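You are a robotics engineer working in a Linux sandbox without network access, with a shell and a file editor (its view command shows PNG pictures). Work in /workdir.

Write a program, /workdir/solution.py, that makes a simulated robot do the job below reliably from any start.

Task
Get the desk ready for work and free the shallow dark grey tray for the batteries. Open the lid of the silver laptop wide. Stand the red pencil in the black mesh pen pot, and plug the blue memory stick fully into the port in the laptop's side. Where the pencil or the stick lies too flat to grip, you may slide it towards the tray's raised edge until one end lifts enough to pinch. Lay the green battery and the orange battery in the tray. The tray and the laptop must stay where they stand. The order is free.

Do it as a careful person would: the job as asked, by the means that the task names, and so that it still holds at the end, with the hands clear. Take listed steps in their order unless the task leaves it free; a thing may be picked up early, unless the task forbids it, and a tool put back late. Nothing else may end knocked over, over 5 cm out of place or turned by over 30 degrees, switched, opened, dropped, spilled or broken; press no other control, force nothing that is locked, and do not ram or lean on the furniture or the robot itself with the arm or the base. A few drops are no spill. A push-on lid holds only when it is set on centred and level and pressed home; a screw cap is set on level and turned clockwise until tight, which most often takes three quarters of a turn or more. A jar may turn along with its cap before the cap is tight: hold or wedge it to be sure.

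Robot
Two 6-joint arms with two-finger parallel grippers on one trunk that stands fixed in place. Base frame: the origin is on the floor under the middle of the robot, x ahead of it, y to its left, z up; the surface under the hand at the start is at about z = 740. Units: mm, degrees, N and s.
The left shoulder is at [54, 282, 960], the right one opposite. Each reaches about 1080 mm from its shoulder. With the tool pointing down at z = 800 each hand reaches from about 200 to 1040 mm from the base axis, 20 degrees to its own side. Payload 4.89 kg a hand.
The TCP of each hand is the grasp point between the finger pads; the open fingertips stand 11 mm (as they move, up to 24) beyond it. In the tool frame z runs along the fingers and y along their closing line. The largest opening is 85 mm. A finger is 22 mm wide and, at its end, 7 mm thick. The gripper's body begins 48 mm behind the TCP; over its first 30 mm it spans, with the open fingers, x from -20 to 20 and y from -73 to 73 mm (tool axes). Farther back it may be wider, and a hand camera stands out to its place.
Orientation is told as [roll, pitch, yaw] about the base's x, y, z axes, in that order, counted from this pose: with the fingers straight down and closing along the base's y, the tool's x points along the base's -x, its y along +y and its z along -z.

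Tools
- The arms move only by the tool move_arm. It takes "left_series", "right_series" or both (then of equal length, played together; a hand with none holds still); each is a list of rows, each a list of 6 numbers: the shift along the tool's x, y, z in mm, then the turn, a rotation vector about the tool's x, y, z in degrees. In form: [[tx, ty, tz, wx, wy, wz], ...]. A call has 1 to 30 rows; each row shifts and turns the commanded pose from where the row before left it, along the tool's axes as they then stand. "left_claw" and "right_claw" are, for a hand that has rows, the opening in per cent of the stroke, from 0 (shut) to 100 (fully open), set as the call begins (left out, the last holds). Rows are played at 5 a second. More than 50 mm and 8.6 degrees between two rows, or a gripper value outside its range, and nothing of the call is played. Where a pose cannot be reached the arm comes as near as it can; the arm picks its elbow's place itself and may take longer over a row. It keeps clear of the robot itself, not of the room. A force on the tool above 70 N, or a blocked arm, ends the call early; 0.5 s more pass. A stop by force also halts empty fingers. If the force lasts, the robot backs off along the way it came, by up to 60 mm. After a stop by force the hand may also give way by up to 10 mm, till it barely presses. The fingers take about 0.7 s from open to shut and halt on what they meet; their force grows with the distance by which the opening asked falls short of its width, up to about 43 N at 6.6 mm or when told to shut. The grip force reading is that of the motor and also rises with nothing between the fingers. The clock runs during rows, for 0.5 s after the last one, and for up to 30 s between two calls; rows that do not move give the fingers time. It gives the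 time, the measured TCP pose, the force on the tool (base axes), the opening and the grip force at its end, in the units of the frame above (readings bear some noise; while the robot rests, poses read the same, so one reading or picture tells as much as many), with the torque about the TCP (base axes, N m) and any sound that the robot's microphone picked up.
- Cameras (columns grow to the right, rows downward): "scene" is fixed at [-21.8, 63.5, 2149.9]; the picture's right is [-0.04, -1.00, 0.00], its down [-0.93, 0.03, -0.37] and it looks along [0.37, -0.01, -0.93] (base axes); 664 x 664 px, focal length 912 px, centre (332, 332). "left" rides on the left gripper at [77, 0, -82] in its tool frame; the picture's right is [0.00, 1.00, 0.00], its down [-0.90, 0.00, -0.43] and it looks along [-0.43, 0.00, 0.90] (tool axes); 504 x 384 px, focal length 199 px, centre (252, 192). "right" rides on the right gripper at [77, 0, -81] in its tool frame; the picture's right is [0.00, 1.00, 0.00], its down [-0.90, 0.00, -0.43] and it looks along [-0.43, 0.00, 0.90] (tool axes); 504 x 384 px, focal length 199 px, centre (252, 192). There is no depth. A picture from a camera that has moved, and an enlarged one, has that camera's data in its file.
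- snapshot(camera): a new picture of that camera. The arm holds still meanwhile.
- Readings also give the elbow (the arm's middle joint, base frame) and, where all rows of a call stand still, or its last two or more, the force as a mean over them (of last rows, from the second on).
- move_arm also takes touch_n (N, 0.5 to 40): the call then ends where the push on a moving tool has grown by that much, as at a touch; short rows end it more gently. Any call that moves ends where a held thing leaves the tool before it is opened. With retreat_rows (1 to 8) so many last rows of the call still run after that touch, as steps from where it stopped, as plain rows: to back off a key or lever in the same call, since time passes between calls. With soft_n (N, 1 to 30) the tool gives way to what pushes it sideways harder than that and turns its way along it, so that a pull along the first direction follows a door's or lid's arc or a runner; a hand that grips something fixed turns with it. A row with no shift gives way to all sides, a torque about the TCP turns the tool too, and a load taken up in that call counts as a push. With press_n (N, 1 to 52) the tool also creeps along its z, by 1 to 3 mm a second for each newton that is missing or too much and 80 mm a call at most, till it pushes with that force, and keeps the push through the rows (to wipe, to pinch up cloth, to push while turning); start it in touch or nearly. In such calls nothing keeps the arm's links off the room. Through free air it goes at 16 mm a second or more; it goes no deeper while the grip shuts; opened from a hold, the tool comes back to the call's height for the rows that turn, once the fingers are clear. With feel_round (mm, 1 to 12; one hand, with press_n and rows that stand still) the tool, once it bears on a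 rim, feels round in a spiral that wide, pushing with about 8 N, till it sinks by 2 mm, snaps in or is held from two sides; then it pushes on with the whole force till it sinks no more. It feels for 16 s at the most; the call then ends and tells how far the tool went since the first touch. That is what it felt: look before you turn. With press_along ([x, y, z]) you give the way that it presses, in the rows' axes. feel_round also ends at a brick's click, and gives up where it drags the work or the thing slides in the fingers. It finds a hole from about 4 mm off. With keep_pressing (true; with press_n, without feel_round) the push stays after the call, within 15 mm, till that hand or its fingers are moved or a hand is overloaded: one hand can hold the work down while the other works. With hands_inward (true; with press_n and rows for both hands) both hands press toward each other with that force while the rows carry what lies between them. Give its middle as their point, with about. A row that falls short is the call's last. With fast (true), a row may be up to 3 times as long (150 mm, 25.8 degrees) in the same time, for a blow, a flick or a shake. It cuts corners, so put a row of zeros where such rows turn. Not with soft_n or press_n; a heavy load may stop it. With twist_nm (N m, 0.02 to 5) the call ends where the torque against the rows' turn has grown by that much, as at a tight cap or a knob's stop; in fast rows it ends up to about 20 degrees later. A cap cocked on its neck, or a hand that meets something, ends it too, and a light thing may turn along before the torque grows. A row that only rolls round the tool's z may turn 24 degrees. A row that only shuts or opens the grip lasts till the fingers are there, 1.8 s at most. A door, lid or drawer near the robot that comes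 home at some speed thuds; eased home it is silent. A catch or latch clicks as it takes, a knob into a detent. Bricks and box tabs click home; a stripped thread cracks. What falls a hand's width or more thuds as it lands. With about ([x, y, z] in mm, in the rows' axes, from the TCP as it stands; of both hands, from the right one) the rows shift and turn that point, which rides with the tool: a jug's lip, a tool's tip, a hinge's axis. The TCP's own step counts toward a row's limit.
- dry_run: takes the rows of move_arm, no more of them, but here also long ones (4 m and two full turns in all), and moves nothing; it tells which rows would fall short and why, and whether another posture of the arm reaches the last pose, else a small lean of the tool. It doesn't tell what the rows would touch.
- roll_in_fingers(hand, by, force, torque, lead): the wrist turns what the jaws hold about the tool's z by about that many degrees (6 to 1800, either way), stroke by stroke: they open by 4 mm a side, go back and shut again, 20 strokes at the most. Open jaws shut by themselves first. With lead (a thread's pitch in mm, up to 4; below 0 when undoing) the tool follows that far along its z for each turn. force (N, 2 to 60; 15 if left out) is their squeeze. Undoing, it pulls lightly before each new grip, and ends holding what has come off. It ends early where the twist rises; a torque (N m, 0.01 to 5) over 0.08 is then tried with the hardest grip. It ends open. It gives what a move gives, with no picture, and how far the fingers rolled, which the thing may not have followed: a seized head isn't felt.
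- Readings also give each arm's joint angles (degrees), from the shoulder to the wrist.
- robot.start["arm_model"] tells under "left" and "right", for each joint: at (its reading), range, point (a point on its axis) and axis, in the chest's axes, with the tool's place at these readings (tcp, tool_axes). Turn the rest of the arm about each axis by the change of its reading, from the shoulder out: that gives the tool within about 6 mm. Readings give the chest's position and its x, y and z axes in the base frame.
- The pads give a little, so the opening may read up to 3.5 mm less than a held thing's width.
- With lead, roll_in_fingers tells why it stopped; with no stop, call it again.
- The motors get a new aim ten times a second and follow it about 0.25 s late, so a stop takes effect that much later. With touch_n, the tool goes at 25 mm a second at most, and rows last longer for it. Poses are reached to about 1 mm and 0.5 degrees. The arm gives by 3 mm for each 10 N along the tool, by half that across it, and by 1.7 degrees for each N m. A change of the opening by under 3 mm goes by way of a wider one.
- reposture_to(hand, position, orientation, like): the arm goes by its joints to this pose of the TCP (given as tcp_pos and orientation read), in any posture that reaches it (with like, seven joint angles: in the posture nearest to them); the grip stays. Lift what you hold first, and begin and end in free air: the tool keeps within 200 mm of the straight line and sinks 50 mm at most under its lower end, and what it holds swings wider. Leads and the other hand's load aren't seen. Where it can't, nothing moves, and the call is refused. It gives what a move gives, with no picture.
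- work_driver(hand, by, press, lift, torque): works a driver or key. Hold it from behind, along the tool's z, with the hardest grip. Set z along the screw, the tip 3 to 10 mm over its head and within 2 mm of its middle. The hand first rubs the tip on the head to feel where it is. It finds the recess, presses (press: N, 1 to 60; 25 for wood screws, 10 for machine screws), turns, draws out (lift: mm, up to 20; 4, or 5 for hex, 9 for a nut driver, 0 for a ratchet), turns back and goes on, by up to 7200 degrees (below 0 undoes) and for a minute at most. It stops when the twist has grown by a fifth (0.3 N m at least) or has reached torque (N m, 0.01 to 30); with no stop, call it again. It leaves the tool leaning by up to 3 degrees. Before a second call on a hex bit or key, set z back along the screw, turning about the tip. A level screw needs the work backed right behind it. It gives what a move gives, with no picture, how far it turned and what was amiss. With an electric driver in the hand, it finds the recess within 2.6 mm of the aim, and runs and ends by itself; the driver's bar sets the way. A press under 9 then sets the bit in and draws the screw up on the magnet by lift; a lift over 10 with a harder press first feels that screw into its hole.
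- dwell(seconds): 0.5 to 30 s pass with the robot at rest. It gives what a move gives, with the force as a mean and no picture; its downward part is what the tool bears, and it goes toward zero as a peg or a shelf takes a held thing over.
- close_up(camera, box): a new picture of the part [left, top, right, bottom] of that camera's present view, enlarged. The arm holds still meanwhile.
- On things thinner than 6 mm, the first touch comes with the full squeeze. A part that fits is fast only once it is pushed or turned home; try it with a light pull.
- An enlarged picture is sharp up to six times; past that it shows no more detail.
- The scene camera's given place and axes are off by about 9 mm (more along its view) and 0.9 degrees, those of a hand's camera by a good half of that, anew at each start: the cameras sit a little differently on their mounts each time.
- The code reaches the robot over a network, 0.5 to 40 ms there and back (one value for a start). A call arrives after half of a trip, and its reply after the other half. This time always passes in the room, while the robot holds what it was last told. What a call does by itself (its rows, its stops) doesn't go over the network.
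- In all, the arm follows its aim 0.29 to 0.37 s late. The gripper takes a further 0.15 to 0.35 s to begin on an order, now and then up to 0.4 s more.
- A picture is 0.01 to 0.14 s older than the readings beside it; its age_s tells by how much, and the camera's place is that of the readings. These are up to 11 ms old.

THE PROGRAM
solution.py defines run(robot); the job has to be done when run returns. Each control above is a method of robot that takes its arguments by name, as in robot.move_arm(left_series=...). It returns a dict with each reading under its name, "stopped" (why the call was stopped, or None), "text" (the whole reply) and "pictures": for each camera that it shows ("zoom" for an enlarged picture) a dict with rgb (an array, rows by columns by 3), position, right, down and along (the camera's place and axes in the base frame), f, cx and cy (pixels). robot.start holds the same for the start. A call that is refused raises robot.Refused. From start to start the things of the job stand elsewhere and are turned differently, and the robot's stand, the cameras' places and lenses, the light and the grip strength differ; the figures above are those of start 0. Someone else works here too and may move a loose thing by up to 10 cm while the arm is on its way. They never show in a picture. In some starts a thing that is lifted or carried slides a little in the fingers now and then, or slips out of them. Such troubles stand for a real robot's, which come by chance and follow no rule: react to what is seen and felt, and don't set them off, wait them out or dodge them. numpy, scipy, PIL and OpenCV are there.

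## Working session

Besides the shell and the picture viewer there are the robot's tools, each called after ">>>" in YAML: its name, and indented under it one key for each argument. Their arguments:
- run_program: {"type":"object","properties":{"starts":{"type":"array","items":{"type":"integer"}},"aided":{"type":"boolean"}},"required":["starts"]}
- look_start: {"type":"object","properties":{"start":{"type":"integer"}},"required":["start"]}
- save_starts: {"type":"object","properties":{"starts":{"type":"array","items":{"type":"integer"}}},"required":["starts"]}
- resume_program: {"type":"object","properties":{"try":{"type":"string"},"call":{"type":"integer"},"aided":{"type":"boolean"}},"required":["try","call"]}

Start 0 reads:
time: 0.0
left_tcp_pos: [492.2, 268.2, 1173.3]
left_orientation: [0.0, 0.0, 0.0]
left_wrist_force: [-0.2, 0.4, -0.2]
left_wrist_torque: [0.03, -0.02, -0.02]
left_grip_width: 85.3
left_finger_force: 0.0
left_joint angles: [2.3, -7.1, 0.0, 92.2, 85.1, 90.0, 2.3]
left_elbow: [5.3, 412.0, 1382.4]
right_tcp_pos: [525.1, -196.3, 1158.9]
right_orientation: [0.0, 0.0, 0.0]
right_wrist_force: [0.3, 0.2, 0.0]
right_wrist_torque: [0.03, -0.01, 0.03]
right_grip_width: 85.4
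right_finger_force: 0.1
right_joint angles: [10.7, 0.9, 0.0, 86.8, 87.7, 90.0, 10.7]
right_elbow: [65.2, -412.8, 1385.9]
chest position: [-0.1, -0.1, 959.8]
chest axes: [[1.0, -0.0002, 0.0], [0.0002, 1.0, 0.0], [0.0, 0.0, 1.0]]
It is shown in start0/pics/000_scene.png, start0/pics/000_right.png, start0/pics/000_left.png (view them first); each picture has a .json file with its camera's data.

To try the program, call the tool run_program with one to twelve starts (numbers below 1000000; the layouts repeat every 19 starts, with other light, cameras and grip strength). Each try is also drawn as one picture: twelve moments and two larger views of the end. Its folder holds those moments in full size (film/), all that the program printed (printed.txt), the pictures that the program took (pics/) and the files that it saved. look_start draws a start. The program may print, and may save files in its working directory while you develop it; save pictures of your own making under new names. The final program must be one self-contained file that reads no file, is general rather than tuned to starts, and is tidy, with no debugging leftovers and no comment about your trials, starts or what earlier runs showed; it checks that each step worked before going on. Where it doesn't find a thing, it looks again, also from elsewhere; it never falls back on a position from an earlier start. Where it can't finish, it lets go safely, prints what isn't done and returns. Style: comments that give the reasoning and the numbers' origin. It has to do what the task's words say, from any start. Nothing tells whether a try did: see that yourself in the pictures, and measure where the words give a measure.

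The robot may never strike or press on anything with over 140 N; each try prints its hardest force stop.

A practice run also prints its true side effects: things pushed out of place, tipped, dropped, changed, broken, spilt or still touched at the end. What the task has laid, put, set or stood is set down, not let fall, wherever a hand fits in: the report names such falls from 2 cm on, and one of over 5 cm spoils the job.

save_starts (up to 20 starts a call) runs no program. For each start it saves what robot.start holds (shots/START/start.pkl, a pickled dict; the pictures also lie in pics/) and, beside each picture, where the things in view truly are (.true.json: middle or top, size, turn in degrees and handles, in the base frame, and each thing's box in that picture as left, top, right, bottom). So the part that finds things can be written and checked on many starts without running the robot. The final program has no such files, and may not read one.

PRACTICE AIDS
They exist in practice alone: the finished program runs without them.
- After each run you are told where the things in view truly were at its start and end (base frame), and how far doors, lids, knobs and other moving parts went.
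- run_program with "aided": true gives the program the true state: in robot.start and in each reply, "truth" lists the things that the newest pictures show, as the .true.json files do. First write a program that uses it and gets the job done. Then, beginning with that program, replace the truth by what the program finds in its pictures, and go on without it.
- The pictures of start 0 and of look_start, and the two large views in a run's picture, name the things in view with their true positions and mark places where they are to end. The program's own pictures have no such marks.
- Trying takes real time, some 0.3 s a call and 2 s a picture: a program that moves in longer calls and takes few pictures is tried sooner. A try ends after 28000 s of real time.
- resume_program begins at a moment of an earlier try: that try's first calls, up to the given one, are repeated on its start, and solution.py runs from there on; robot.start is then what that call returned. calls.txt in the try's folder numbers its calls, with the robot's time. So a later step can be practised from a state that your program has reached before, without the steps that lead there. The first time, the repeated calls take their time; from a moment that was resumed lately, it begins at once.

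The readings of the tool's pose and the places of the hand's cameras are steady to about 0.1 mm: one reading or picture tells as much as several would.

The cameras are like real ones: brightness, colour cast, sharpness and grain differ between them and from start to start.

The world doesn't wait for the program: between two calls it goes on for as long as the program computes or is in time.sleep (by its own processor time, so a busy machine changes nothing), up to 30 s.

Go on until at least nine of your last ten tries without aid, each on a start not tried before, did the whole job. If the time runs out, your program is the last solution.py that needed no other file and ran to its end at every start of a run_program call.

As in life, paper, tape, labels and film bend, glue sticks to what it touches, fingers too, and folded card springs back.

```bash
cd /workdir; ls -laR . | head -50; nproc; free -g; python3 -c "import numpy, scipy, cv2, PIL; print(numpy.__version__, scipy.__version__, cv2.__version__, PIL.__version__)"; python3 --version; for f in start0/pics/*.json; do echo $f; cat $f; echo; done
```

```text
.:
total 16
drwxr-xr-x  4 agent agent 4096 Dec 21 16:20 .
drwxr-xr-x 22 root  root  4096 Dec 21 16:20 ..
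drwxr-xr-x  2 agent agent 4096 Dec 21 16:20 pics
drwxr-xr-x  3 agent agent 4096 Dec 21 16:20 start0

./pics:
total 8
drwxr-xr-x 2 agent agent 4096 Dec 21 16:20 .
drwxr-xr-x 4 agent agent 4096 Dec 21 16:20 ..

./start0:
total 12
drwxr-xr-x 3 agent agent 4096 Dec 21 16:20 .
drwxr-xr-x 4 agent agent 4096 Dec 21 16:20 ..
drwxr-xr-x 2 agent agent 4096 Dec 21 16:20 pics

./start0/pics:
total 1064
drwxr-xr-x 2 agent agent   4096 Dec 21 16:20 .
drwxr-xr-x 3 agent agent   4096 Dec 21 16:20 ..
-rw-r--r-- 1 agent agent    195 Jan  1  1970 000_left.json
-rw-r--r-- 1 agent agent 246126 Jan  1  1970 000_left.png
-rw-r--r-- 1 agent agent    196 Jan  1  1970 000_right.json
-rw-r--r-- 1 agent agent 270020 Jan  1  1970 000_right.png
-rw-r--r-- 1 agent agent    194 Jan  1  1970 000_scene.json
-rw-r--r-- 1 agent agent 548582 Jan  1  1970 000_scene.png
2
               total        used        free      shared  buff/cache   available
Mem:               3           0           3           0           0           3
Swap:              0           0           0
2.3.5 1.16.1 4.12.0 12.3.0
Python 3.13.15
start0/pics/000_left.json
{"position": [415.1, 268.0, 1253.8], "right": [0.0016, 1.0, -0.0004], "down": [0.9026, -0.0014, 0.4305], "along": [0.4305, -0.0011, -0.9026], "f": 199.1, "cx": 252.0, "cy": 192.0, "age_s": 0.027}
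start0/pics/000_right.json
{"position": [448.2, -195.2, 1241.7], "right": [0.0015, 1.0, -0.0001], "down": [0.9025, -0.0013, 0.4305], "along": [0.4305, -0.0007, -0.9025], "f": 199.1, "cx": 252.0, "cy": 192.0, "age_s": 0.035}
start0/pics/000_scene.json
{"position": [-21.8, 63.5, 2149.9], "right": [-0.0356, -0.9994, 0.0], "down": [-0.927, 0.033, -0.3736], "along": [0.3733, -0.0133, -0.9276], "f": 912.2, "cx": 332.0, "cy": 332.0, "age_s": 0.044}
```

View /workdir/start0/pics/000_scene.png

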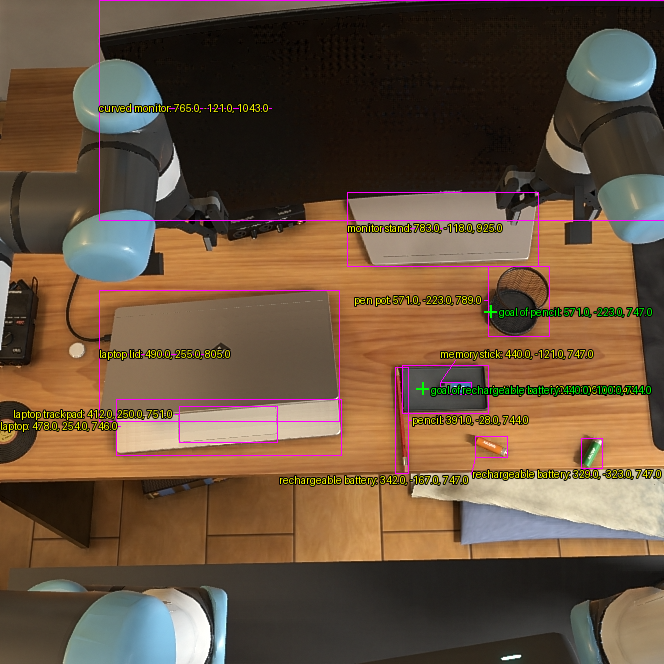

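View /workdir/start0/pics/000_right.png

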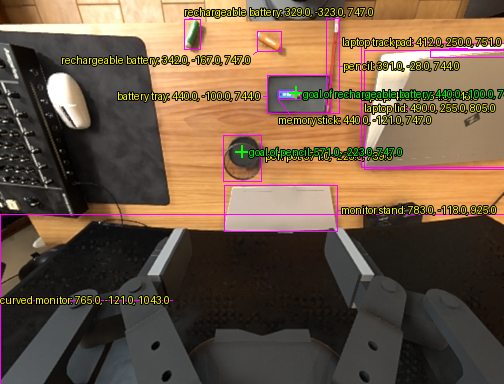

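View /workdir/start0/pics/000_left.png

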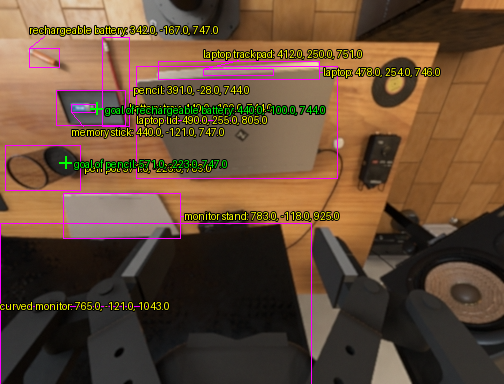

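>>> save_starts:
  starts: [0,1,2,3,4,5,6,7,8,9,10,11,12,13,14,15,16,17,18]

```text
shots/0: start.pkl, pics/000_scene.true.json, pics/000_right.true.json, pics/000_left.true.json
shots/1: start.pkl, pics/000_scene.true.json, pics/000_right.true.json, pics/000_left.true.json
shots/2: start.pkl, pics/000_scene.true.json, pics/000_right.true.json, pics/000_left.true.json
shots/3: start.pkl, pics/000_scene.true.json, pics/000_right.true.json, pics/000_left.true.json
shots/4: start.pkl, pics/000_scene.true.json, pics/000_right.true.json, pics/000_left.true.json
shots/5: start.pkl, pics/000_scene.true.json, pics/000_right.true.json, pics/000_left.true.json
shots/6: start.pkl, pics/000_scene.true.json, pics/000_right.true.json, pics/000_left.true.json
shots/7: start.pkl, pics/000_scene.true.json, pics/000_right.true.json, pics/000_left.true.json
shots/8: start.pkl, pics/000_scene.true.json, pics/000_right.true.json, pics/000_left.true.json
shots/9: start.pkl, pics/000_scene.true.json, pics/000_right.true.json, pics/000_left.true.json
shots/10: start.pkl, pics/000_scene.true.json, pics/000_right.true.json, pics/000_left.true.json
shots/11: start.pkl, pics/000_scene.true.json, pics/000_right.true.json, pics/000_left.true.json
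shots/12: start.pkl, pics/000_scene.true.json, pics/000_right.true.json, pics/000_left.true.json
shots/13: start.pkl, pics/000_scene.true.json, pics/000_right.true.json, pics/000_left.true.json
shots/14: start.pkl, pics/000_scene.true.json, pics/000_right.true.json, pics/000_left.true.json
shots/15: start.pkl, pics/000_scene.true.json, pics/000_right.true.json, pics/000_left.true.json
shots/16: start.pkl, pics/000_scene.true.json, pics/000_right.true.json, pics/000_left.true.json
shots/17: start.pkl, pics/000_scene.true.json, pics/000_right.true.json, pics/000_left.true.json
shots/18: start.pkl, pics/000_scene.true.json, pics/000_right.true.json, pics/000_left.true.json
```

```bash
cd /workdir; ls shots/0 shots/0/pics; cat shots/0/pics/000_scene.true.json; echo; python3 -c "
import pickle
s=pickle.load(open('shots/0/start.pkl','rb'))
for k,v in s.items():
    if k=='pictures':
        for c,p in v.items(): print(c,{a:(b if a!='rgb' else b.shape) for a,b in p.items()})
    else: print(k,':',v)
"
```

```text
shots/0:
pics
start.pkl

shots/0/pics:
000_left.json
000_left.png
000_left.true.json
000_right.json
000_right.png
000_right.true.json
000_scene.json
000_scene.png
000_scene.true.json
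{"time_s": 0.0, "things": [{"name": "laptop lid", "centre": [490.0, 255.0, 805.0], "handles": [[381.0, 248.0, 855.0]], "moves": "turns", "axis": [-0.07, 1.0, 0.0], "pivot": [599.0, 262.0, 753.0], "now": 24.4, "shut_open": [0.0, 130.0], "box": [99, 290, 339, 421]}, {"name": "pencil", "centre": [391.0, -28.0, 744.0], "size": [172.0, 8.0, 8.0], "yaw": 2.0, "tilt": 0, "foot_top_z": [740.0, 748.0], "box": [395, 367, 408, 473]}, {"name": "pen pot", "centre": [571.0, -223.0, 789.0], "size": [80.0, 80.0, 98.0], "yaw": 98.0, "tilt": 0, "foot_top_z": [740.0, 838.0], "box": [488, 266, 549, 336]}, {"name": "memory stick", "centre": [440.0, -121.0, 747.0], "size": [7.0, 17.0, 42.0], "yaw": 90.0, "tilt": 90, "foot_top_z": [744.0, 751.0], "box": [440, 382, 471, 394]}, {"name": "laptop", "centre": [478.0, 254.0, 746.0], "size": [12.0, 248.0, 356.0], "yaw": 8.0, "tilt": 90, "foot_top_z": [740.0, 751.0], "box": [116, 399, 341, 455]}, {"name": "rechargeable battery", "centre": [329.0, -323.0, 747.0], "size": [14.0, 50.0, 14.0], "yaw": -123.0, "tilt": 0, "foot_top_z": [740.0, 754.0], "box": [581, 438, 602, 468]}, {"name": "battery tray", "top": [440.0, -100.0, 744.0], "size": [126.0, 66.0], "yaw": -90.0}, {"name": "rechargeable battery", "centre": [342.0, -167.0, 747.0], "size": [14.0, 50.0, 14.0], "yaw": 154.0, "tilt": 0, "foot_top_z": [740.0, 754.0], "box": [475, 436, 507, 457]}, {"name": "curved monitor", "centre": [765.0, -121.0, 1043.0], "handles": [[773.0, -120.0, 1249.0]], "moves": "turns", "axis": [-0.01, 1.0, 0.0], "pivot": [764.0, -121.0, 1046.0], "now": 0.0, "shut_open": [-3.0, 14.0], "box": [99, 0, 664, 220]}, {"name": "monitor stand", "centre": [783.0, -118.0, 925.0], "size": [380.0, 234.0, 370.0], "yaw": -89.0, "tilt": 0, "foot_top_z": [740.0, 1110.0], "box": [347, 192, 538, 266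]}, {"name": "laptop trackpad", "centre": [412.0, 250.0, 751.0], "handles": [[412.0, 250.0, 752.0]], "moves": "slides", "axis": [0.0, 0.0, -1.0], "now": -0.0, "shut_open": [0.0, 1.0], "box": [179, 406, 277, 442]}, {"name": "battery tray", "centre": [440.0, -100.0, 744.0], "size": [135.0, 75.0, 9.0], "yaw": -90.0, "tilt": 0, "foot_top_z": [740.0, 749.0], "box": [402, 365, 488, 413]}]}
stopped : None
text : time: 0.0
left_tcp_pos: [492.2, 268.2, 1173.3]
left_orientation: [0.0, 0.0, 0.0]
left_wrist_force: [-0.2, 0.4, -0.2]
left_wrist_torque: [0.03, -0.02, -0.02]
left_grip_width: 85.3
left_finger_force: 0.0
left_joint angles: [2.3, -7.1, 0.0, 92.2, 85.1, 90.0, 2.3]
left_elbow: [5.3, 412.0, 1382.4]
right_tcp_pos: [525.1, -196.3, 1158.9]
right_orientation: [0.0, 0.0, 0.0]
right_wrist_force: [0.3, 0.2, 0.0]
right_wrist_torque: [0.03, -0.01, 0.03]
right_grip_width: 85.4
right_finger_force: 0.1
right_joint angles: [10.7, 0.9, 0.0, 86.8, 87.7, 90.0, 10.7]
right_elbow: [65.2, -412.8, 1385.9]
chest position: [-0.1, -0.1, 959.8]
chest axes: [[1.0, -0.0002, 0.0], [0.0002, 1.0, 0.0], [0.0, 0.0, 1.0]]
time : 0.0
left_tcp_pos : [492.2, 268.2, 1173.3]
left_orientation : [0.0, 0.0, 0.0]
left_wrist_force : [-0.2, 0.4, -0.2]
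left_wrist_torque : [0.03, -0.02, -0.02]
left_grip_width : 85.3
left_finger_force : 0.0
left_joint angles : [2.3, -7.1, 0.0, 92.2, 85.1, 90.0, 2.3]
left_elbow : [5.3, 412.0, 1382.4]
right_tcp_pos : [525.1, -196.3, 1158.9]
right_orientation : [0.0, 0.0, 0.0]
right_wrist_force : [0.3, 0.2, 0.0]
right_wrist_torque : [0.03, -0.01, 0.03]
right_grip_width : 85.4
right_finger_force : 0.1
right_joint angles : [10.7, 0.9, 0.0, 86.8, 87.7, 90.0, 10.7]
right_elbow : [65.2, -412.8, 1385.9]
chest position : [-0.1, -0.1, 959.8]
chest axes : [[1.0, -0.0002, 0.0], [0.0002, 1.0, 0.0], [0.0, 0.0, 1.0]]
scene {'position': array([ -21.8,   63.5, 2149.9]), 'right': array([-0.0356, -0.9994,  0.    ]), 'down': array([-0.927 ,  0.033 , -0.3736]), 'along': array([ 0.3733, -0.0133, -0.9276]), 'f': 912.2, 'cx': 332.0, 'cy': 332.0, 'age_s': 0.044, 'rgb': (664, 664, 3)}
right {'position': array([ 448.2, -195.2, 1241.7]), 'right': array([ 1.5e-03,  1.0e+00, -1.0e-04]), 'down': array([ 0.9025, -0.0013,  0.4305]), 'along': array([ 4.305e-01, -7.000e-04, -9.025e-01]), 'f': 199.1, 'cx': 252.0, 'cy': 192.0, 'age_s': 0.035, 'rgb': (384, 504, 3)}
left {'position': array([ 415.1,  268. , 1253.8]), 'right': array([ 1.6e-03,  1.0e+00, -4.0e-04]), 'down': array([ 0.9026, -0.0014,  0.4305]), 'along': array([ 0.4305, -0.0011, -0.9026]), 'f': 199.1, 'cx': 252.0, 'cy': 192.0, 'age_s': 0.027, 'rgb': (384, 504, 3)}
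arm_model : {'left': {'at': [2.33, -7.11, 0.0, 92.22, 85.11, 90.0, 2.32], 'range': [[-170.0, 170.0], [-95.0, 112.0], [0.0, 0.0], [2.0, 164.0], [-66.0, 273.0], [-170.0, 170.0], [-175.0, 175.0]], 'point': [[60.0, 420.0, 0.0], [54.4, 282.1, 0.0], [54.4, 282.1, 0.0], [7.2, 415.1, 421.7], [397.4, 399.3, 455.1], [392.2, 272.4, 455.1], [492.2, 268.3, 355.1]], 'axis': [[0.0, 0.0, -1.0], [0.0406, 0.9992, 0.0], [0.0, 0.0, 0.0], [0.0406, 0.9992, 0.0], [-0.0406, -0.9992, 0.0], [0.9992, -0.0406, 0.0], [0.0, 0.0001, 1.0]], 'slides': [False, False, False, False, False, False, False], 'tcp': [492.2, 268.3, 213.1], 'tool_axes': [[-1.0, 0.0002, 0.0], [0.0002, 1.0, -0.0001], [0.0, -0.0001, -1.0]]}, 'right': {'at': [10.65, 0.91, 0.0, 86.76, 87.68, 90.0, 10.66], 'range': [[-170.0, 170.0], [-95.0, 112.0], [0.0, 0.0], [2.0, 164.0], [-66.0, 273.0], [-170.0, 170.0], [-175.0, 175.0]], 'point': [[60.0, -420.0, 0.0], [34.5, -284.4, 0.0], [34.5, -284.4, 0.0], [65.4, -411.9, 424.9], [450.3, -339.5, 440.9], [426.8, -214.7, 440.9], [525.1, -196.2, 340.9]], 'axis': [[0.0, 0.0, 1.0], [-0.1848, 0.9828, 0.0], [0.0, 0.0, 0.0], [-0.1848, 0.9828, 0.0], [0.1848, -0.9828, 0.0], [-0.9828, -0.1848, -0.0001], [0.0001, 0.0001, -1.0]], 'slides': [False, False, False, False, False, False, False], 'tcp': [525.1, -196.2, 198.8], 'tool_axes': [[-1.0, 0.0002, -0.0001], [0.0002, 1.0, 0.0001], [0.0001, 0.0001, -1.0]]}}
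```

```bash
cd /workdir; cat > tab.py <<'E'
import json,pickle,numpy as np
for s in range(19):
    T={}
    for c in ['scene','left','right']:
        for t in json.load(open(f'shots/{s}/pics/000_{c}.true.json'))['things']:
            T[(t['name'],tuple(t.get('centre',t.get('top'))))]=t
    st=pickle.load(open(f'shots/{s}/start.pkl','rb'))
    print('==',s,st['left_tcp_pos'],st['right_tcp_pos'],st['chest position'],st['pictures']['scene']['position'],st['pictures']['scene']['f'],st['pictures']['left']['f'])
    for k,t in sorted(T.items()):
        if t['name'] in('laptop trackpad',) or 'top' in t: continue
        print('   ',t['name'],{a:b for a,b in t.items() if a not in('name','box','moves','shut_open')})
E
python3 tab.py | tr -d "'" | sed 's/\.0\b//g'
python3 -c "
from PIL import Image
for k in range(0,19,6):
    M=Image.new('RGB',(664*3,664*2))
    for i in range(k,min(19,k+6)):
        M.paste(Image.open(f'shots/{i}/pics/000_scene.png'),(((i-k)%3)*664,((i-k)//3)*664))
    M.save(f'pics/m{k}.png')
"
```

```text
== 0 [492.2, 268.2, 1173.3] [525.1, -196.3, 1158.9] [-0.1, -0.1, 959.8] [ -21.8   63.5 2149.9] 912.2 199.1
    battery tray {centre: [440, -100, 744], size: [135, 75, 9], yaw: -90, tilt: 0, foot_top_z: [740, 749]}
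    curved monitor {centre: [765, -121, 1043], handles: [[773, -120, 1249]], axis: [-0.01, 1, 0], pivot: [764, -121, 1046], now: 0}
    laptop {centre: [478, 254, 746], size: [12, 248, 356], yaw: 8, tilt: 90, foot_top_z: [740, 751]}
    laptop lid {centre: [490, 255, 805], handles: [[381, 248, 855]], axis: [-0.07, 1, 0], pivot: [599, 262, 753], now: 24.4}
    memory stick {centre: [440, -121, 747], size: [7, 17, 42], yaw: 90, tilt: 90, foot_top_z: [744, 751]}
    monitor stand {centre: [783, -118, 925], size: [380, 234, 370], yaw: -89, tilt: 0, foot_top_z: [740, 1110]}
    pen pot {centre: [571, -223, 789], size: [80, 80, 98], yaw: 98, tilt: 0, foot_top_z: [740, 838]}
    pencil {centre: [391, -28, 744], size: [172, 8, 8], yaw: 2, tilt: 0, foot_top_z: [740, 748]}
    rechargeable battery {centre: [329, -323, 747], size: [14, 50, 14], yaw: -123, tilt: 0, foot_top_z: [740, 754]}
    rechargeable battery {centre: [342, -167, 747], size: [14, 50, 14], yaw: 154, tilt: 0, foot_top_z: [740, 754]}
== 1 [575.1, 335.6, 1186.9] [465.5, -90.8, 1183.9] [0, -0.1, 959.9] [  72.9 -126.  1844.1] 674.1 199.1
    battery tray {centre: [390, -50, 744], size: [135, 75, 9], yaw: -90, tilt: 0, foot_top_z: [740, 749]}
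    curved monitor {centre: [715, -71, 1043], handles: [[723, -70, 1249]], axis: [-0.01, 1, 0], pivot: [714, -71, 1046], now: 0}
    interface gain knob {centre: [671, 261, 760], handles: [[669, 260, 760]], axis: [0.97, 0.24, 0], pivot: [678, 262, 760], now: 0}
    interface output knob {centre: [725, 212, 791], handles: [[725, 212, 793]], axis: [0, 0, -1], pivot: [725, 212, 785], now: 170}
    laptop {centre: [428, 304, 746], size: [12, 248, 356], yaw: 8, tilt: 90, foot_top_z: [740, 751]}
    laptop lid {centre: [440, 305, 805], handles: [[331, 298, 855]], axis: [-0.07, 1, 0], pivot: [549, 312, 753], now: 24.4}
    memory stick {centre: [390, -71, 747], size: [7, 17, 42], yaw: 90, tilt: 90, foot_top_z: [744, 751]}
    monitor stand {centre: [733, -68, 925], size: [380, 234, 370], yaw: -89, tilt: 0, foot_top_z: [740, 1110]}
    pen pot {centre: [537, -299, 789], size: [80, 80, 98], yaw: -149, tilt: 0, foot_top_z: [740, 838]}
    pencil {centre: [438, -10, 744], size: [172, 8, 8], yaw: -84, tilt: 0, foot_top_z: [740, 748]}
    rechargeable battery {centre: [308, -15, 747], size: [14, 50, 14], yaw: 27, tilt: 0, foot_top_z: [740, 754]}
    rechargeable battery {centre: [551, -210, 747], size: [14, 50, 14], yaw: 69, tilt: 0, foot_top_z: [740, 754]}
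== 2 [532.1, 176.4, 1180.4] [461.4, -318.6, 1178.7] [-0.1, 0.1, 960] [ 676.4  -11.8 1872.3] 506.7 199.1
    curved monitor {centre: [765, -170, 1043], handles: [[773, -170, 1249]], axis: [-0.01, 1, 0], pivot: [764, -170, 1046], now: 0}
    laptop {centre: [478, 204, 746], size: [12, 248, 356], yaw: 8, tilt: 90, foot_top_z: [740, 751]}
    laptop lid {centre: [490, 205, 805], handles: [[381, 198, 855]], axis: [-0.07, 1, 0], pivot: [599, 212, 753], now: 24.4}
    memory stick {centre: [440, -171, 747], size: [7, 17, 42], yaw: 90, tilt: 90, foot_top_z: [744, 751]}
    pen pot {centre: [562, -406, 789], size: [80, 80, 98], yaw: 135, tilt: 0, foot_top_z: [740, 838]}
    pencil {centre: [522, -301, 744], size: [172, 8, 8], yaw: 6, tilt: 0, foot_top_z: [740, 748]}
    rechargeable battery {centre: [334, -116, 747], size: [14, 50, 14], yaw: -163, tilt: 0, foot_top_z: [740, 754]}
    rechargeable battery {centre: [461, -368, 747], size: [14, 50, 14], yaw: 65, tilt: 0, foot_top_z: [740, 754]}
== 3 [501, 251.8, 1162.8] [521.5, -205.8, 1175.8] [-0, -0, 960.1] [ 207.3  -81.3 1870.3] 483.6 199.1
    curved monitor {centre: [765, -71, 1043], handles: [[773, -70, 1249]], axis: [-0.01, 1, 0], pivot: [764, -71, 1046], now: 0}
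    laptop {centre: [478, 304, 746], size: [12, 248, 356], yaw: 8, tilt: 90, foot_top_z: [740, 751]}
    laptop lid {centre: [490, 305, 805], handles: [[381, 298, 855]], axis: [-0.07, 1, 0], pivot: [599, 312, 753], now: 24.4}
    memory stick {centre: [440, -71, 747], size: [7, 17, 42], yaw: 90, tilt: 90, foot_top_z: [744, 751]}
    pen pot {centre: [533, -308, 789], size: [80, 80, 98], yaw: -65, tilt: 0, foot_top_z: [740, 838]}
    pencil {centre: [424, 71, 744], size: [172, 8, 8], yaw: 23, tilt: 0, foot_top_z: [740, 748]}
    rechargeable battery {centre: [361, -90, 747], size: [14, 50, 14], yaw: -52, tilt: 0, foot_top_z: [740, 754]}
    rechargeable battery {centre: [369, -305, 747], size: [14, 50, 14], yaw: -106, tilt: 0, foot_top_z: [740, 754]}
== 4 [508.6, 235.7, 1185.8] [563.2, -201.3, 1115.2] [-0.2, 0.1, 960] [ 145.4 -262.4 2202.5] 802.2 199.1
    battery tray {centre: [390, -50, 744], size: [135, 75, 9], yaw: -90, tilt: 0, foot_top_z: [740, 749]}
    curved monitor {centre: [715, -71, 1043], handles: [[723, -70, 1249]], axis: [-0.01, 1, 0], pivot: [714, -71, 1046], now: 0}
    laptop {centre: [428, 304, 746], size: [12, 248, 356], yaw: 8, tilt: 90, foot_top_z: [740, 751]}
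    laptop lid {centre: [440, 305, 805], handles: [[331, 298, 855]], axis: [-0.07, 1, 0], pivot: [549, 312, 753], now: 24.4}
    memory stick {centre: [390, -71, 747], size: [7, 17, 42], yaw: 90, tilt: 90, foot_top_z: [744, 751]}
    monitor stand {centre: [733, -68, 925], size: [380, 234, 370], yaw: -89, tilt: 0, foot_top_z: [740, 1110]}
    pen pot {centre: [430, -222, 789], size: [80, 80, 98], yaw: 112, tilt: 0, foot_top_z: [740, 838]}
    pencil {centre: [340, -130, 744], size: [172, 8, 8], yaw: 172, tilt: 0, foot_top_z: [740, 748]}
    rechargeable battery {centre: [292, -310, 747], size: [14, 50, 14], yaw: 28, tilt: 0, foot_top_z: [740, 754]}
    rechargeable battery {centre: [506, -100, 747], size: [14, 50, 14], yaw: 151, tilt: 0, foot_top_z: [740, 754]}
== 5 [500.6, 339.6, 1134.3] [452.3, -143.6, 1219] [0, 0.1, 960] [ 114.2  147.9 1832.4] 545.7 199.1
    curved monitor {centre: [815, -70, 1043], handles: [[823, -70, 1249]], axis: [-0.01, 1, 0], pivot: [814, -70, 1046], now: 0}
    laptop {centre: [528, 304, 746], size: [12, 248, 356], yaw: 8, tilt: 90, foot_top_z: [740, 751]}
    laptop lid {centre: [540, 305, 805], handles: [[431, 298, 855]], axis: [-0.07, 1, 0], pivot: [649, 312, 753], now: 24.4}
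    memory stick {centre: [490, -71, 747], size: [7, 17, 42], yaw: 90, tilt: 90, foot_top_z: [744, 751]}
    pen pot {centre: [545, -293, 789], size: [80, 80, 98], yaw: 157, tilt: 0, foot_top_z: [740, 838]}
    pencil {centre: [422, 98, 744], size: [172, 8, 8], yaw: -9, tilt: 0, foot_top_z: [740, 748]}
    rechargeable battery {centre: [384, -230, 747], size: [14, 50, 14], yaw: 120, tilt: 0, foot_top_z: [740, 754]}
    rechargeable battery {centre: [387, -110, 747], size: [14, 50, 14], yaw: -136, tilt: 0, foot_top_z: [740, 754]}
== 6 [538.5, 154.7, 1163.3] [601.5, -270.1, 1133.6] [-0, -0.1, 959.9] [ 341.2 -210.7 1840.8] 587.9 199.1
    curved monitor {centre: [765, -121, 1043], handles: [[773, -120, 1249]], axis: [-0.01, 1, 0], pivot: [764, -121, 1046], now: 0}
    interface gain knob {centre: [721, 210, 760], handles: [[719, 210, 760]], axis: [0.97, 0.24, 0], pivot: [728, 212, 760], now: 0}
    interface line knob {centre: [733, 166, 760], handles: [[730, 165, 760]], axis: [0.97, 0.24, 0], pivot: [739, 167, 760], now: 100}
    interface output knob {centre: [775, 162, 791], handles: [[775, 162, 793]], axis: [0, 0, -1], pivot: [775, 162, 785], now: 170}
    laptop {centre: [478, 254, 746], size: [12, 248, 356], yaw: 8, tilt: 90, foot_top_z: [740, 751]}
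    laptop lid {centre: [490, 255, 805], handles: [[381, 248, 855]], axis: [-0.07, 1, 0], pivot: [599, 262, 753], now: 24.4}
    memory stick {centre: [440, -121, 747], size: [7, 17, 42], yaw: 90, tilt: 90, foot_top_z: [744, 751]}
    monitor stand {centre: [783, -118, 925], size: [380, 234, 370], yaw: -89, tilt: 0, foot_top_z: [740, 1110]}
    pen pot {centre: [502, -307, 789], size: [80, 80, 98], yaw: -8, tilt: 0, foot_top_z: [740, 838]}
    pencil {centre: [459, -214, 744], size: [172, 8, 8], yaw: -33, tilt: 0, foot_top_z: [740, 748]}
    rechargeable battery {centre: [329, -318, 747], size: [14, 50, 14], yaw: -148, tilt: 0, foot_top_z: [740, 754]}
    rechargeable battery {centre: [585, -232, 747], size: [14, 50, 14], yaw: 40, tilt: 0, foot_top_z: [740, 754]}
== 7 [544.7, 132.8, 1120.7] [515.3, -220.2, 1217.1] [-0, 0.1, 960] [  82.4 -101.7 1824.3] 636.3 199.1
    audio interface {centre: [782, 200, 762], size: [140, 45, 100], yaw: -76, tilt: 90, foot_top_z: [740, 785]}
    curved monitor {centre: [765, -121, 1043], handles: [[773, -120, 1249]], axis: [-0.01, 1, 0], pivot: [764, -121, 1046], now: 0}
    interface gain knob {centre: [721, 210, 760], handles: [[719, 210, 760]], axis: [0.97, 0.24, 0], pivot: [728, 212, 760], now: 0}
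    interface line knob {centre: [733, 166, 760], handles: [[730, 165, 760]], axis: [0.97, 0.24, 0], pivot: [739, 167, 760], now: 100}
    interface output knob {centre: [775, 162, 791], handles: [[775, 162, 793]], axis: [0, 0, -1], pivot: [775, 162, 785], now: 170}
    laptop {centre: [478, 254, 746], size: [12, 248, 356], yaw: 8, tilt: 90, foot_top_z: [740, 751]}
    laptop lid {centre: [490, 255, 805], handles: [[381, 248, 855]], axis: [-0.07, 1, 0], pivot: [599, 262, 753], now: 24.4}
    memory stick {centre: [440, -121, 747], size: [7, 17, 42], yaw: 90, tilt: 90, foot_top_z: [744, 751]}
    pen pot {centre: [592, -308, 789], size: [80, 80, 98], yaw: 18, tilt: 0, foot_top_z: [740, 838]}
    pencil {centre: [516, -174, 744], size: [172, 8, 8], yaw: 180, tilt: 0, foot_top_z: [740, 748]}
    rechargeable battery {centre: [335, -366, 747], size: [14, 50, 14], yaw: 34, tilt: 0, foot_top_z: [740, 754]}
    rechargeable battery {centre: [416, -293, 747], size: [14, 50, 14], yaw: 82, tilt: 0, foot_top_z: [740, 754]}
== 8 [508.9, 234.9, 1220] [501.2, -250.9, 1215.9] [0, -0.1, 960.1] [ 274.    52.9 1868.5] 636.5 199.1
    curved monitor {centre: [765, -121, 1043], handles: [[773, -120, 1249]], axis: [-0.01, 1, 0], pivot: [764, -121, 1046], now: 0}
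    laptop {centre: [478, 254, 746], size: [12, 248, 356], yaw: 8, tilt: 90, foot_top_z: [740, 751]}
    laptop lid {centre: [490, 255, 805], handles: [[381, 248, 855]], axis: [-0.07, 1, 0], pivot: [599, 262, 753], now: 24.4}
    memory stick {centre: [440, -121, 747], size: [7, 17, 42], yaw: 90, tilt: 90, foot_top_z: [744, 751]}
    pen pot {centre: [532, -296, 789], size: [80, 80, 98], yaw: -103, tilt: 0, foot_top_z: [740, 838]}
    pencil {centre: [539, -167, 744], size: [172, 8, 8], yaw: 16, tilt: 0, foot_top_z: [740, 748]}
    rechargeable battery {centre: [408, -307, 747], size: [14, 50, 14], yaw: 167, tilt: 0, foot_top_z: [740, 754]}
    rechargeable battery {centre: [420, -239, 747], size: [14, 50, 14], yaw: -36, tilt: 0, foot_top_z: [740, 754]}
== 9 [545.5, 128.3, 1139] [509, -234, 1128.9] [0.1, -0.1, 959.8] [ 104.9  119.  2170.5] 912.2 199.1
    audio interface {centre: [782, 150, 762], size: [140, 45, 100], yaw: -76, tilt: 90, foot_top_z: [740, 785]}
    battery tray {centre: [440, -150, 744], size: [135, 75, 9], yaw: -90, tilt: 0, foot_top_z: [740, 749]}
    curved monitor {centre: [765, -171, 1043], handles: [[773, -170, 1249]], axis: [-0.01, 1, 0], pivot: [764, -171, 1046], now: 0}
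    interface output knob {centre: [775, 112, 791], handles: [[775, 112, 793]], axis: [0, 0, -1], pivot: [775, 112, 785], now: 170}
    laptop {centre: [478, 204, 746], size: [12, 248, 356], yaw: 8, tilt: 90, foot_top_z: [740, 751]}
    laptop lid {centre: [490, 205, 805], handles: [[381, 198, 855]], axis: [-0.07, 1, 0], pivot: [599, 212, 753], now: 24.4}
    memory stick {centre: [440, -171, 747], size: [7, 17, 42], yaw: 90, tilt: 90, foot_top_z: [744, 751]}
    monitor stand {centre: [783, -168, 925], size: [380, 234, 370], yaw: -89, tilt: 0, foot_top_z: [740, 1110]}
    pen pot {centre: [559, -251, 789], size: [80, 80, 98], yaw: 37, tilt: 0, foot_top_z: [740, 838]}
    pencil {centre: [382, -69, 744], size: [172, 8, 8], yaw: -5, tilt: 0, foot_top_z: [740, 748]}
    rechargeable battery {centre: [333, -358, 747], size: [14, 50, 14], yaw: -88, tilt: 0, foot_top_z: [740, 754]}
    rechargeable battery {centre: [423, -278, 747], size: [14, 50, 14], yaw: 36, tilt: 0, foot_top_z: [740, 754]}
== 10 [526.3, 193.1, 1187.6] [514.7, -222.2, 1197.2] [0, -0.1, 960] [ 126.7  -98.6 1813.7] 640.9 199.1
    curved monitor {centre: [765, -121, 1043], handles: [[773, -120, 1249]], axis: [-0.01, 1, 0], pivot: [764, -121, 1046], now: 0}
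    laptop {centre: [478, 254, 746], size: [12, 248, 356], yaw: 8, tilt: 90, foot_top_z: [740, 751]}
    laptop lid {centre: [490, 255, 805], handles: [[381, 248, 855]], axis: [-0.07, 1, 0], pivot: [599, 262, 753], now: 24.4}
    memory stick {centre: [440, -121, 747], size: [7, 17, 42], yaw: 90, tilt: 90, foot_top_z: [744, 751]}
    pen pot {centre: [585, -183, 789], size: [80, 80, 98], yaw: -109, tilt: 0, foot_top_z: [740, 838]}
    pencil {centre: [399, -277, 744], size: [172, 8, 8], yaw: -6, tilt: 0, foot_top_z: [740, 748]}
    rechargeable battery {centre: [385, -212, 747], size: [14, 50, 14], yaw: 4, tilt: 0, foot_top_z: [740, 754]}
    rechargeable battery {centre: [598, -262, 747], size: [14, 50, 14], yaw: 74, tilt: 0, foot_top_z: [740, 754]}
== 11 [453.7, 138.5, 1197.8] [497.3, -259.2, 1192.2] [0.1, -0.2, 960.1] [ 550.5  289.7 2218.7] 912.2 199.1
    curved monitor {centre: [765, -171, 1043], handles: [[773, -170, 1249]], axis: [-0.01, 1, 0], pivot: [764, -171, 1046], now: 0}
    laptop {centre: [478, 204, 746], size: [12, 248, 356], yaw: 8, tilt: 90, foot_top_z: [740, 751]}
    laptop lid {centre: [490, 205, 805], handles: [[381, 198, 855]], axis: [-0.07, 1, 0], pivot: [599, 212, 753], now: 24.4}
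    memory stick {centre: [440, -171, 747], size: [7, 17, 42], yaw: 90, tilt: 90, foot_top_z: [744, 751]}
    pen pot {centre: [543, -194, 789], size: [80, 80, 98], yaw: 116, tilt: 0, foot_top_z: [740, 838]}
    pencil {centre: [359, -355, 744], size: [172, 8, 8], yaw: 169, tilt: 9, foot_top_z: [739, 748]}
    rechargeable battery {centre: [333, -181, 747], size: [14, 50, 14], yaw: 102, tilt: 0, foot_top_z: [740, 754]}
    rechargeable battery {centre: [550, -412, 747], size: [14, 50, 14], yaw: 102, tilt: 0, foot_top_z: [740, 754]}
== 12 [528.1, 279.1, 1197.4] [531.6, -177.3, 1155] [-0.1, 0, 960] [ 182.  -155.4 1853. ] 536.4 199.1
    battery tray {centre: [440, -50, 744], size: [135, 75, 9], yaw: -90, tilt: 0, foot_top_z: [740, 749]}
    curved monitor {centre: [765, -70, 1043], handles: [[773, -70, 1249]], axis: [-0.01, 1, 0], pivot: [764, -70, 1046], now: 0}
    laptop {centre: [478, 304, 746], size: [12, 248, 356], yaw: 8, tilt: 90, foot_top_z: [740, 751]}
    laptop lid {centre: [490, 305, 805], handles: [[381, 298, 855]], axis: [-0.07, 1, 0], pivot: [599, 312, 753], now: 24.4}
    memory stick {centre: [440, -71, 747], size: [7, 17, 42], yaw: 90, tilt: 90, foot_top_z: [744, 751]}
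    monitor stand {centre: [783, -68, 925], size: [380, 234, 370], yaw: -89, tilt: 0, foot_top_z: [740, 1110]}
    pen pot {centre: [578, -129, 789], size: [80, 80, 98], yaw: 33, tilt: 0, foot_top_z: [740, 838]}
    pencil {centre: [490, 38, 744], size: [172, 8, 8], yaw: 139, tilt: 0, foot_top_z: [740, 748]}
    rechargeable battery {centre: [327, -168, 747], size: [14, 50, 14], yaw: -102, tilt: 0, foot_top_z: [740, 754]}
    rechargeable battery {centre: [493, -333, 747], size: [14, 50, 14], yaw: 84, tilt: 0, foot_top_z: [740, 754]}
== 13 [600.1, 238, 1142.5] [516.5, -217.8, 1181.2] [-0, -0, 960] [ 483.4   39.2 1886.2] 496.2 199.1
    audio interface {centre: [782, 200, 762], size: [140, 45, 100], yaw: -76, tilt: 90, foot_top_z: [740, 785]}
    curved monitor {centre: [765, -121, 1043], handles: [[773, -120, 1249]], axis: [-0.01, 1, 0], pivot: [764, -121, 1046], now: 0}
    interface gain knob {centre: [721, 210, 760], handles: [[719, 210, 760]], axis: [0.97, 0.24, 0], pivot: [728, 212, 760], now: 0}
    interface line knob {centre: [733, 166, 760], handles: [[730, 165, 760]], axis: [0.97, 0.24, 0], pivot: [739, 167, 760], now: 100}
    interface output knob {centre: [775, 162, 791], handles: [[775, 162, 793]], axis: [0, 0, -1], pivot: [775, 162, 785], now: 170}
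    laptop {centre: [478, 254, 746], size: [12, 248, 356], yaw: 8, tilt: 90, foot_top_z: [740, 751]}
    laptop lid {centre: [490, 255, 805], handles: [[381, 248, 855]], axis: [-0.07, 1, 0], pivot: [599, 262, 753], now: 24.4}
    memory stick {centre: [440, -121, 747], size: [7, 17, 42], yaw: 90, tilt: 90, foot_top_z: [744, 751]}
    monitor stand {centre: [783, -118, 925], size: [380, 234, 370], yaw: -89, tilt: 0, foot_top_z: [740, 1110]}
    pen pot {centre: [579, -197, 789], size: [80, 80, 98], yaw: 102, tilt: 0, foot_top_z: [740, 838]}
    pencil {centre: [389, -31, 744], size: [172, 8, 8], yaw: -163, tilt: 0, foot_top_z: [740, 748]}
    rechargeable battery {centre: [370, -318, 747], size: [14, 50, 14], yaw: -121, tilt: 0, foot_top_z: [740, 754]}
    rechargeable battery {centre: [510, -77, 747], size: [14, 50, 14], yaw: 151, tilt: 0, foot_top_z: [740, 754]}
== 14 [532.9, 173.4, 1155.9] [587.2, -364.3, 1159.8] [-0, -0.1, 959.9] [ 586.  -230.  1861.6] 466.9 199.1
    curved monitor {centre: [815, -121, 1043], handles: [[823, -120, 1249]], axis: [-0.01, 1, 0], pivot: [814, -121, 1046], now: 0}
    laptop {centre: [528, 254, 746], size: [12, 248, 356], yaw: 8, tilt: 90, foot_top_z: [740, 751]}
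    laptop lid {centre: [540, 255, 805], handles: [[431, 248, 855]], axis: [-0.07, 1, 0], pivot: [649, 262, 753], now: 24.4}
    memory stick {centre: [490, -121, 747], size: [7, 17, 42], yaw: 90, tilt: 90, foot_top_z: [744, 751]}
    pen pot {centre: [393, -369, 789], size: [80, 80, 98], yaw: -180, tilt: 0, foot_top_z: [740, 838]}
    pencil {centre: [628, -186, 744], size: [172, 8, 8], yaw: -38, tilt: 0, foot_top_z: [740, 748]}
    rechargeable battery {centre: [464, -234, 747], size: [14, 50, 14], yaw: 164, tilt: 0, foot_top_z: [740, 754]}
    rechargeable battery {centre: [475, -370, 747], size: [14, 50, 14], yaw: -136, tilt: 0, foot_top_z: [740, 754]}
== 15 [504.3, 244.8, 1170.4] [518.5, -212.7, 1115.6] [-0.2, 0.1, 960.1] [   8.1  -75.4 2165. ] 851.7 199.1
    battery tray {centre: [490, -100, 744], size: [135, 75, 9], yaw: -90, tilt: 0, foot_top_z: [740, 749]}
    curved monitor {centre: [815, -121, 1043], handles: [[823, -120, 1249]], axis: [-0.01, 1, 0], pivot: [814, -121, 1046], now: 0}
    laptop {centre: [528, 254, 746], size: [12, 248, 356], yaw: 8, tilt: 90, foot_top_z: [740, 751]}
    laptop lid {centre: [540, 255, 805], handles: [[431, 248, 855]], axis: [-0.07, 1, 0], pivot: [649, 262, 753], now: 24.4}
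    memory stick {centre: [490, -121, 747], size: [7, 17, 42], yaw: 90, tilt: 90, foot_top_z: [744, 751]}
    monitor stand {centre: [833, -118, 925], size: [380, 234, 370], yaw: -89, tilt: 0, foot_top_z: [740, 1110]}
    pen pot {centre: [442, -361, 789], size: [80, 80, 98], yaw: 12, tilt: 0, foot_top_z: [740, 838]}
    pencil {centre: [384, -33, 744], size: [172, 8, 8], yaw: -102, tilt: 0, foot_top_z: [740, 748]}
    rechargeable battery {centre: [400, -187, 747], size: [14, 50, 14], yaw: -127, tilt: 0, foot_top_z: [740, 754]}
    rechargeable battery {centre: [557, -179, 747], size: [14, 50, 14], yaw: -168, tilt: 0, foot_top_z: [740, 754]}
== 16 [383.3, 60.7, 1218] [499.2, -383.8, 1170.3] [-0.1, -0, 960.1] [ 549.2   93.9 1899. ] 663.9 199.1
    curved monitor {centre: [765, -171, 1043], handles: [[773, -170, 1249]], axis: [-0.01, 1, 0], pivot: [764, -171, 1046], now: 0}
    laptop {centre: [478, 204, 746], size: [12, 248, 356], yaw: 8, tilt: 90, foot_top_z: [740, 751]}
    laptop lid {centre: [490, 205, 805], handles: [[381, 198, 855]], axis: [-0.07, 1, 0], pivot: [599, 212, 753], now: 24.4}
    memory stick {centre: [440, -171, 747], size: [7, 17, 42], yaw: 90, tilt: 90, foot_top_z: [744, 751]}
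    pen pot {centre: [545, -335, 789], size: [80, 80, 98], yaw: 91, tilt: 0, foot_top_z: [740, 838]}
    pencil {centre: [383, -256, 744], size: [172, 8, 8], yaw: 22, tilt: 0, foot_top_z: [740, 748]}
    rechargeable battery {centre: [535, -449, 747], size: [14, 50, 14], yaw: 106, tilt: 0, foot_top_z: [740, 754]}
    rechargeable battery {centre: [624, -334, 747], size: [14, 50, 14], yaw: 100, tilt: 0, foot_top_z: [740, 754]}
== 17 [534.5, 169.1, 1162.8] [629.4, -337, 1120.4] [-0.1, -0.1, 960] [ 399.9  -70.3 1874.4] 562.6 199.1
    curved monitor {centre: [765, -121, 1043], handles: [[773, -120, 1249]], axis: [-0.01, 1, 0], pivot: [764, -121, 1046], now: 0}
    interface gain knob {centre: [721, 210, 760], handles: [[719, 210, 760]], axis: [0.97, 0.24, 0], pivot: [728, 212, 760], now: 0}
    interface line knob {centre: [733, 166, 760], handles: [[730, 165, 760]], axis: [0.97, 0.24, 0], pivot: [739, 167, 760], now: 100}
    laptop {centre: [478, 254, 746], size: [12, 248, 356], yaw: 8, tilt: 90, foot_top_z: [740, 751]}
    laptop lid {centre: [490, 255, 805], handles: [[381, 248, 855]], axis: [-0.07, 1, 0], pivot: [599, 262, 753], now: 24.4}
    memory stick {centre: [440, -121, 747], size: [7, 17, 42], yaw: 90, tilt: 90, foot_top_z: [744, 751]}
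    monitor stand {centre: [783, -118, 925], size: [380, 234, 370], yaw: -89, tilt: 0, foot_top_z: [740, 1110]}
    pen pot {centre: [567, -260, 789], size: [80, 80, 98], yaw: -10, tilt: 0, foot_top_z: [740, 838]}
    pencil {centre: [496, -184, 744], size: [172, 8, 8], yaw: -85, tilt: 0, foot_top_z: [740, 748]}
    rechargeable battery {centre: [342, -165, 747], size: [14, 50, 14], yaw: -51, tilt: 0, foot_top_z: [740, 754]}
    rechargeable battery {centre: [414, -339, 747], size: [14, 50, 14], yaw: 68, tilt: 0, foot_top_z: [740, 754]}
== 18 [513.4, 224.9, 1172.1] [504.6, -244.1, 1147.6] [-0, -0.1, 959.9] [ 269.1   44.2 1877.8] 688.1 199.1
    battery tray {centre: [490, -100, 744], size: [135, 75, 9], yaw: -90, tilt: 0, foot_top_z: [740, 749]}
    curved monitor {centre: [815, -121, 1043], handles: [[823, -120, 1249]], axis: [-0.01, 1, 0], pivot: [814, -121, 1046], now: 0}
    laptop {centre: [528, 254, 746], size: [12, 248, 356], yaw: 8, tilt: 90, foot_top_z: [740, 751]}
    laptop lid {centre: [540, 255, 805], handles: [[431, 248, 855]], axis: [-0.07, 1, 0], pivot: [649, 262, 753], now: 24.4}
    memory stick {centre: [490, -121, 747], size: [7, 17, 42], yaw: 90, tilt: 90, foot_top_z: [744, 751]}
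    pen pot {centre: [628, -250, 789], size: [80, 80, 98], yaw: -4, tilt: 0, foot_top_z: [740, 838]}
    pencil {centre: [457, 18, 744], size: [172, 8, 8], yaw: 147, tilt: 0, foot_top_z: [740, 748]}
    rechargeable battery {centre: [460, -292, 747], size: [14, 50, 14], yaw: -110, tilt: 0, foot_top_z: [740, 754]}
    rechargeable battery {centre: [522, -378, 747], size: [14, 50, 14], yaw: 59, tilt: 0, foot_top_z: [740, 754]}
```

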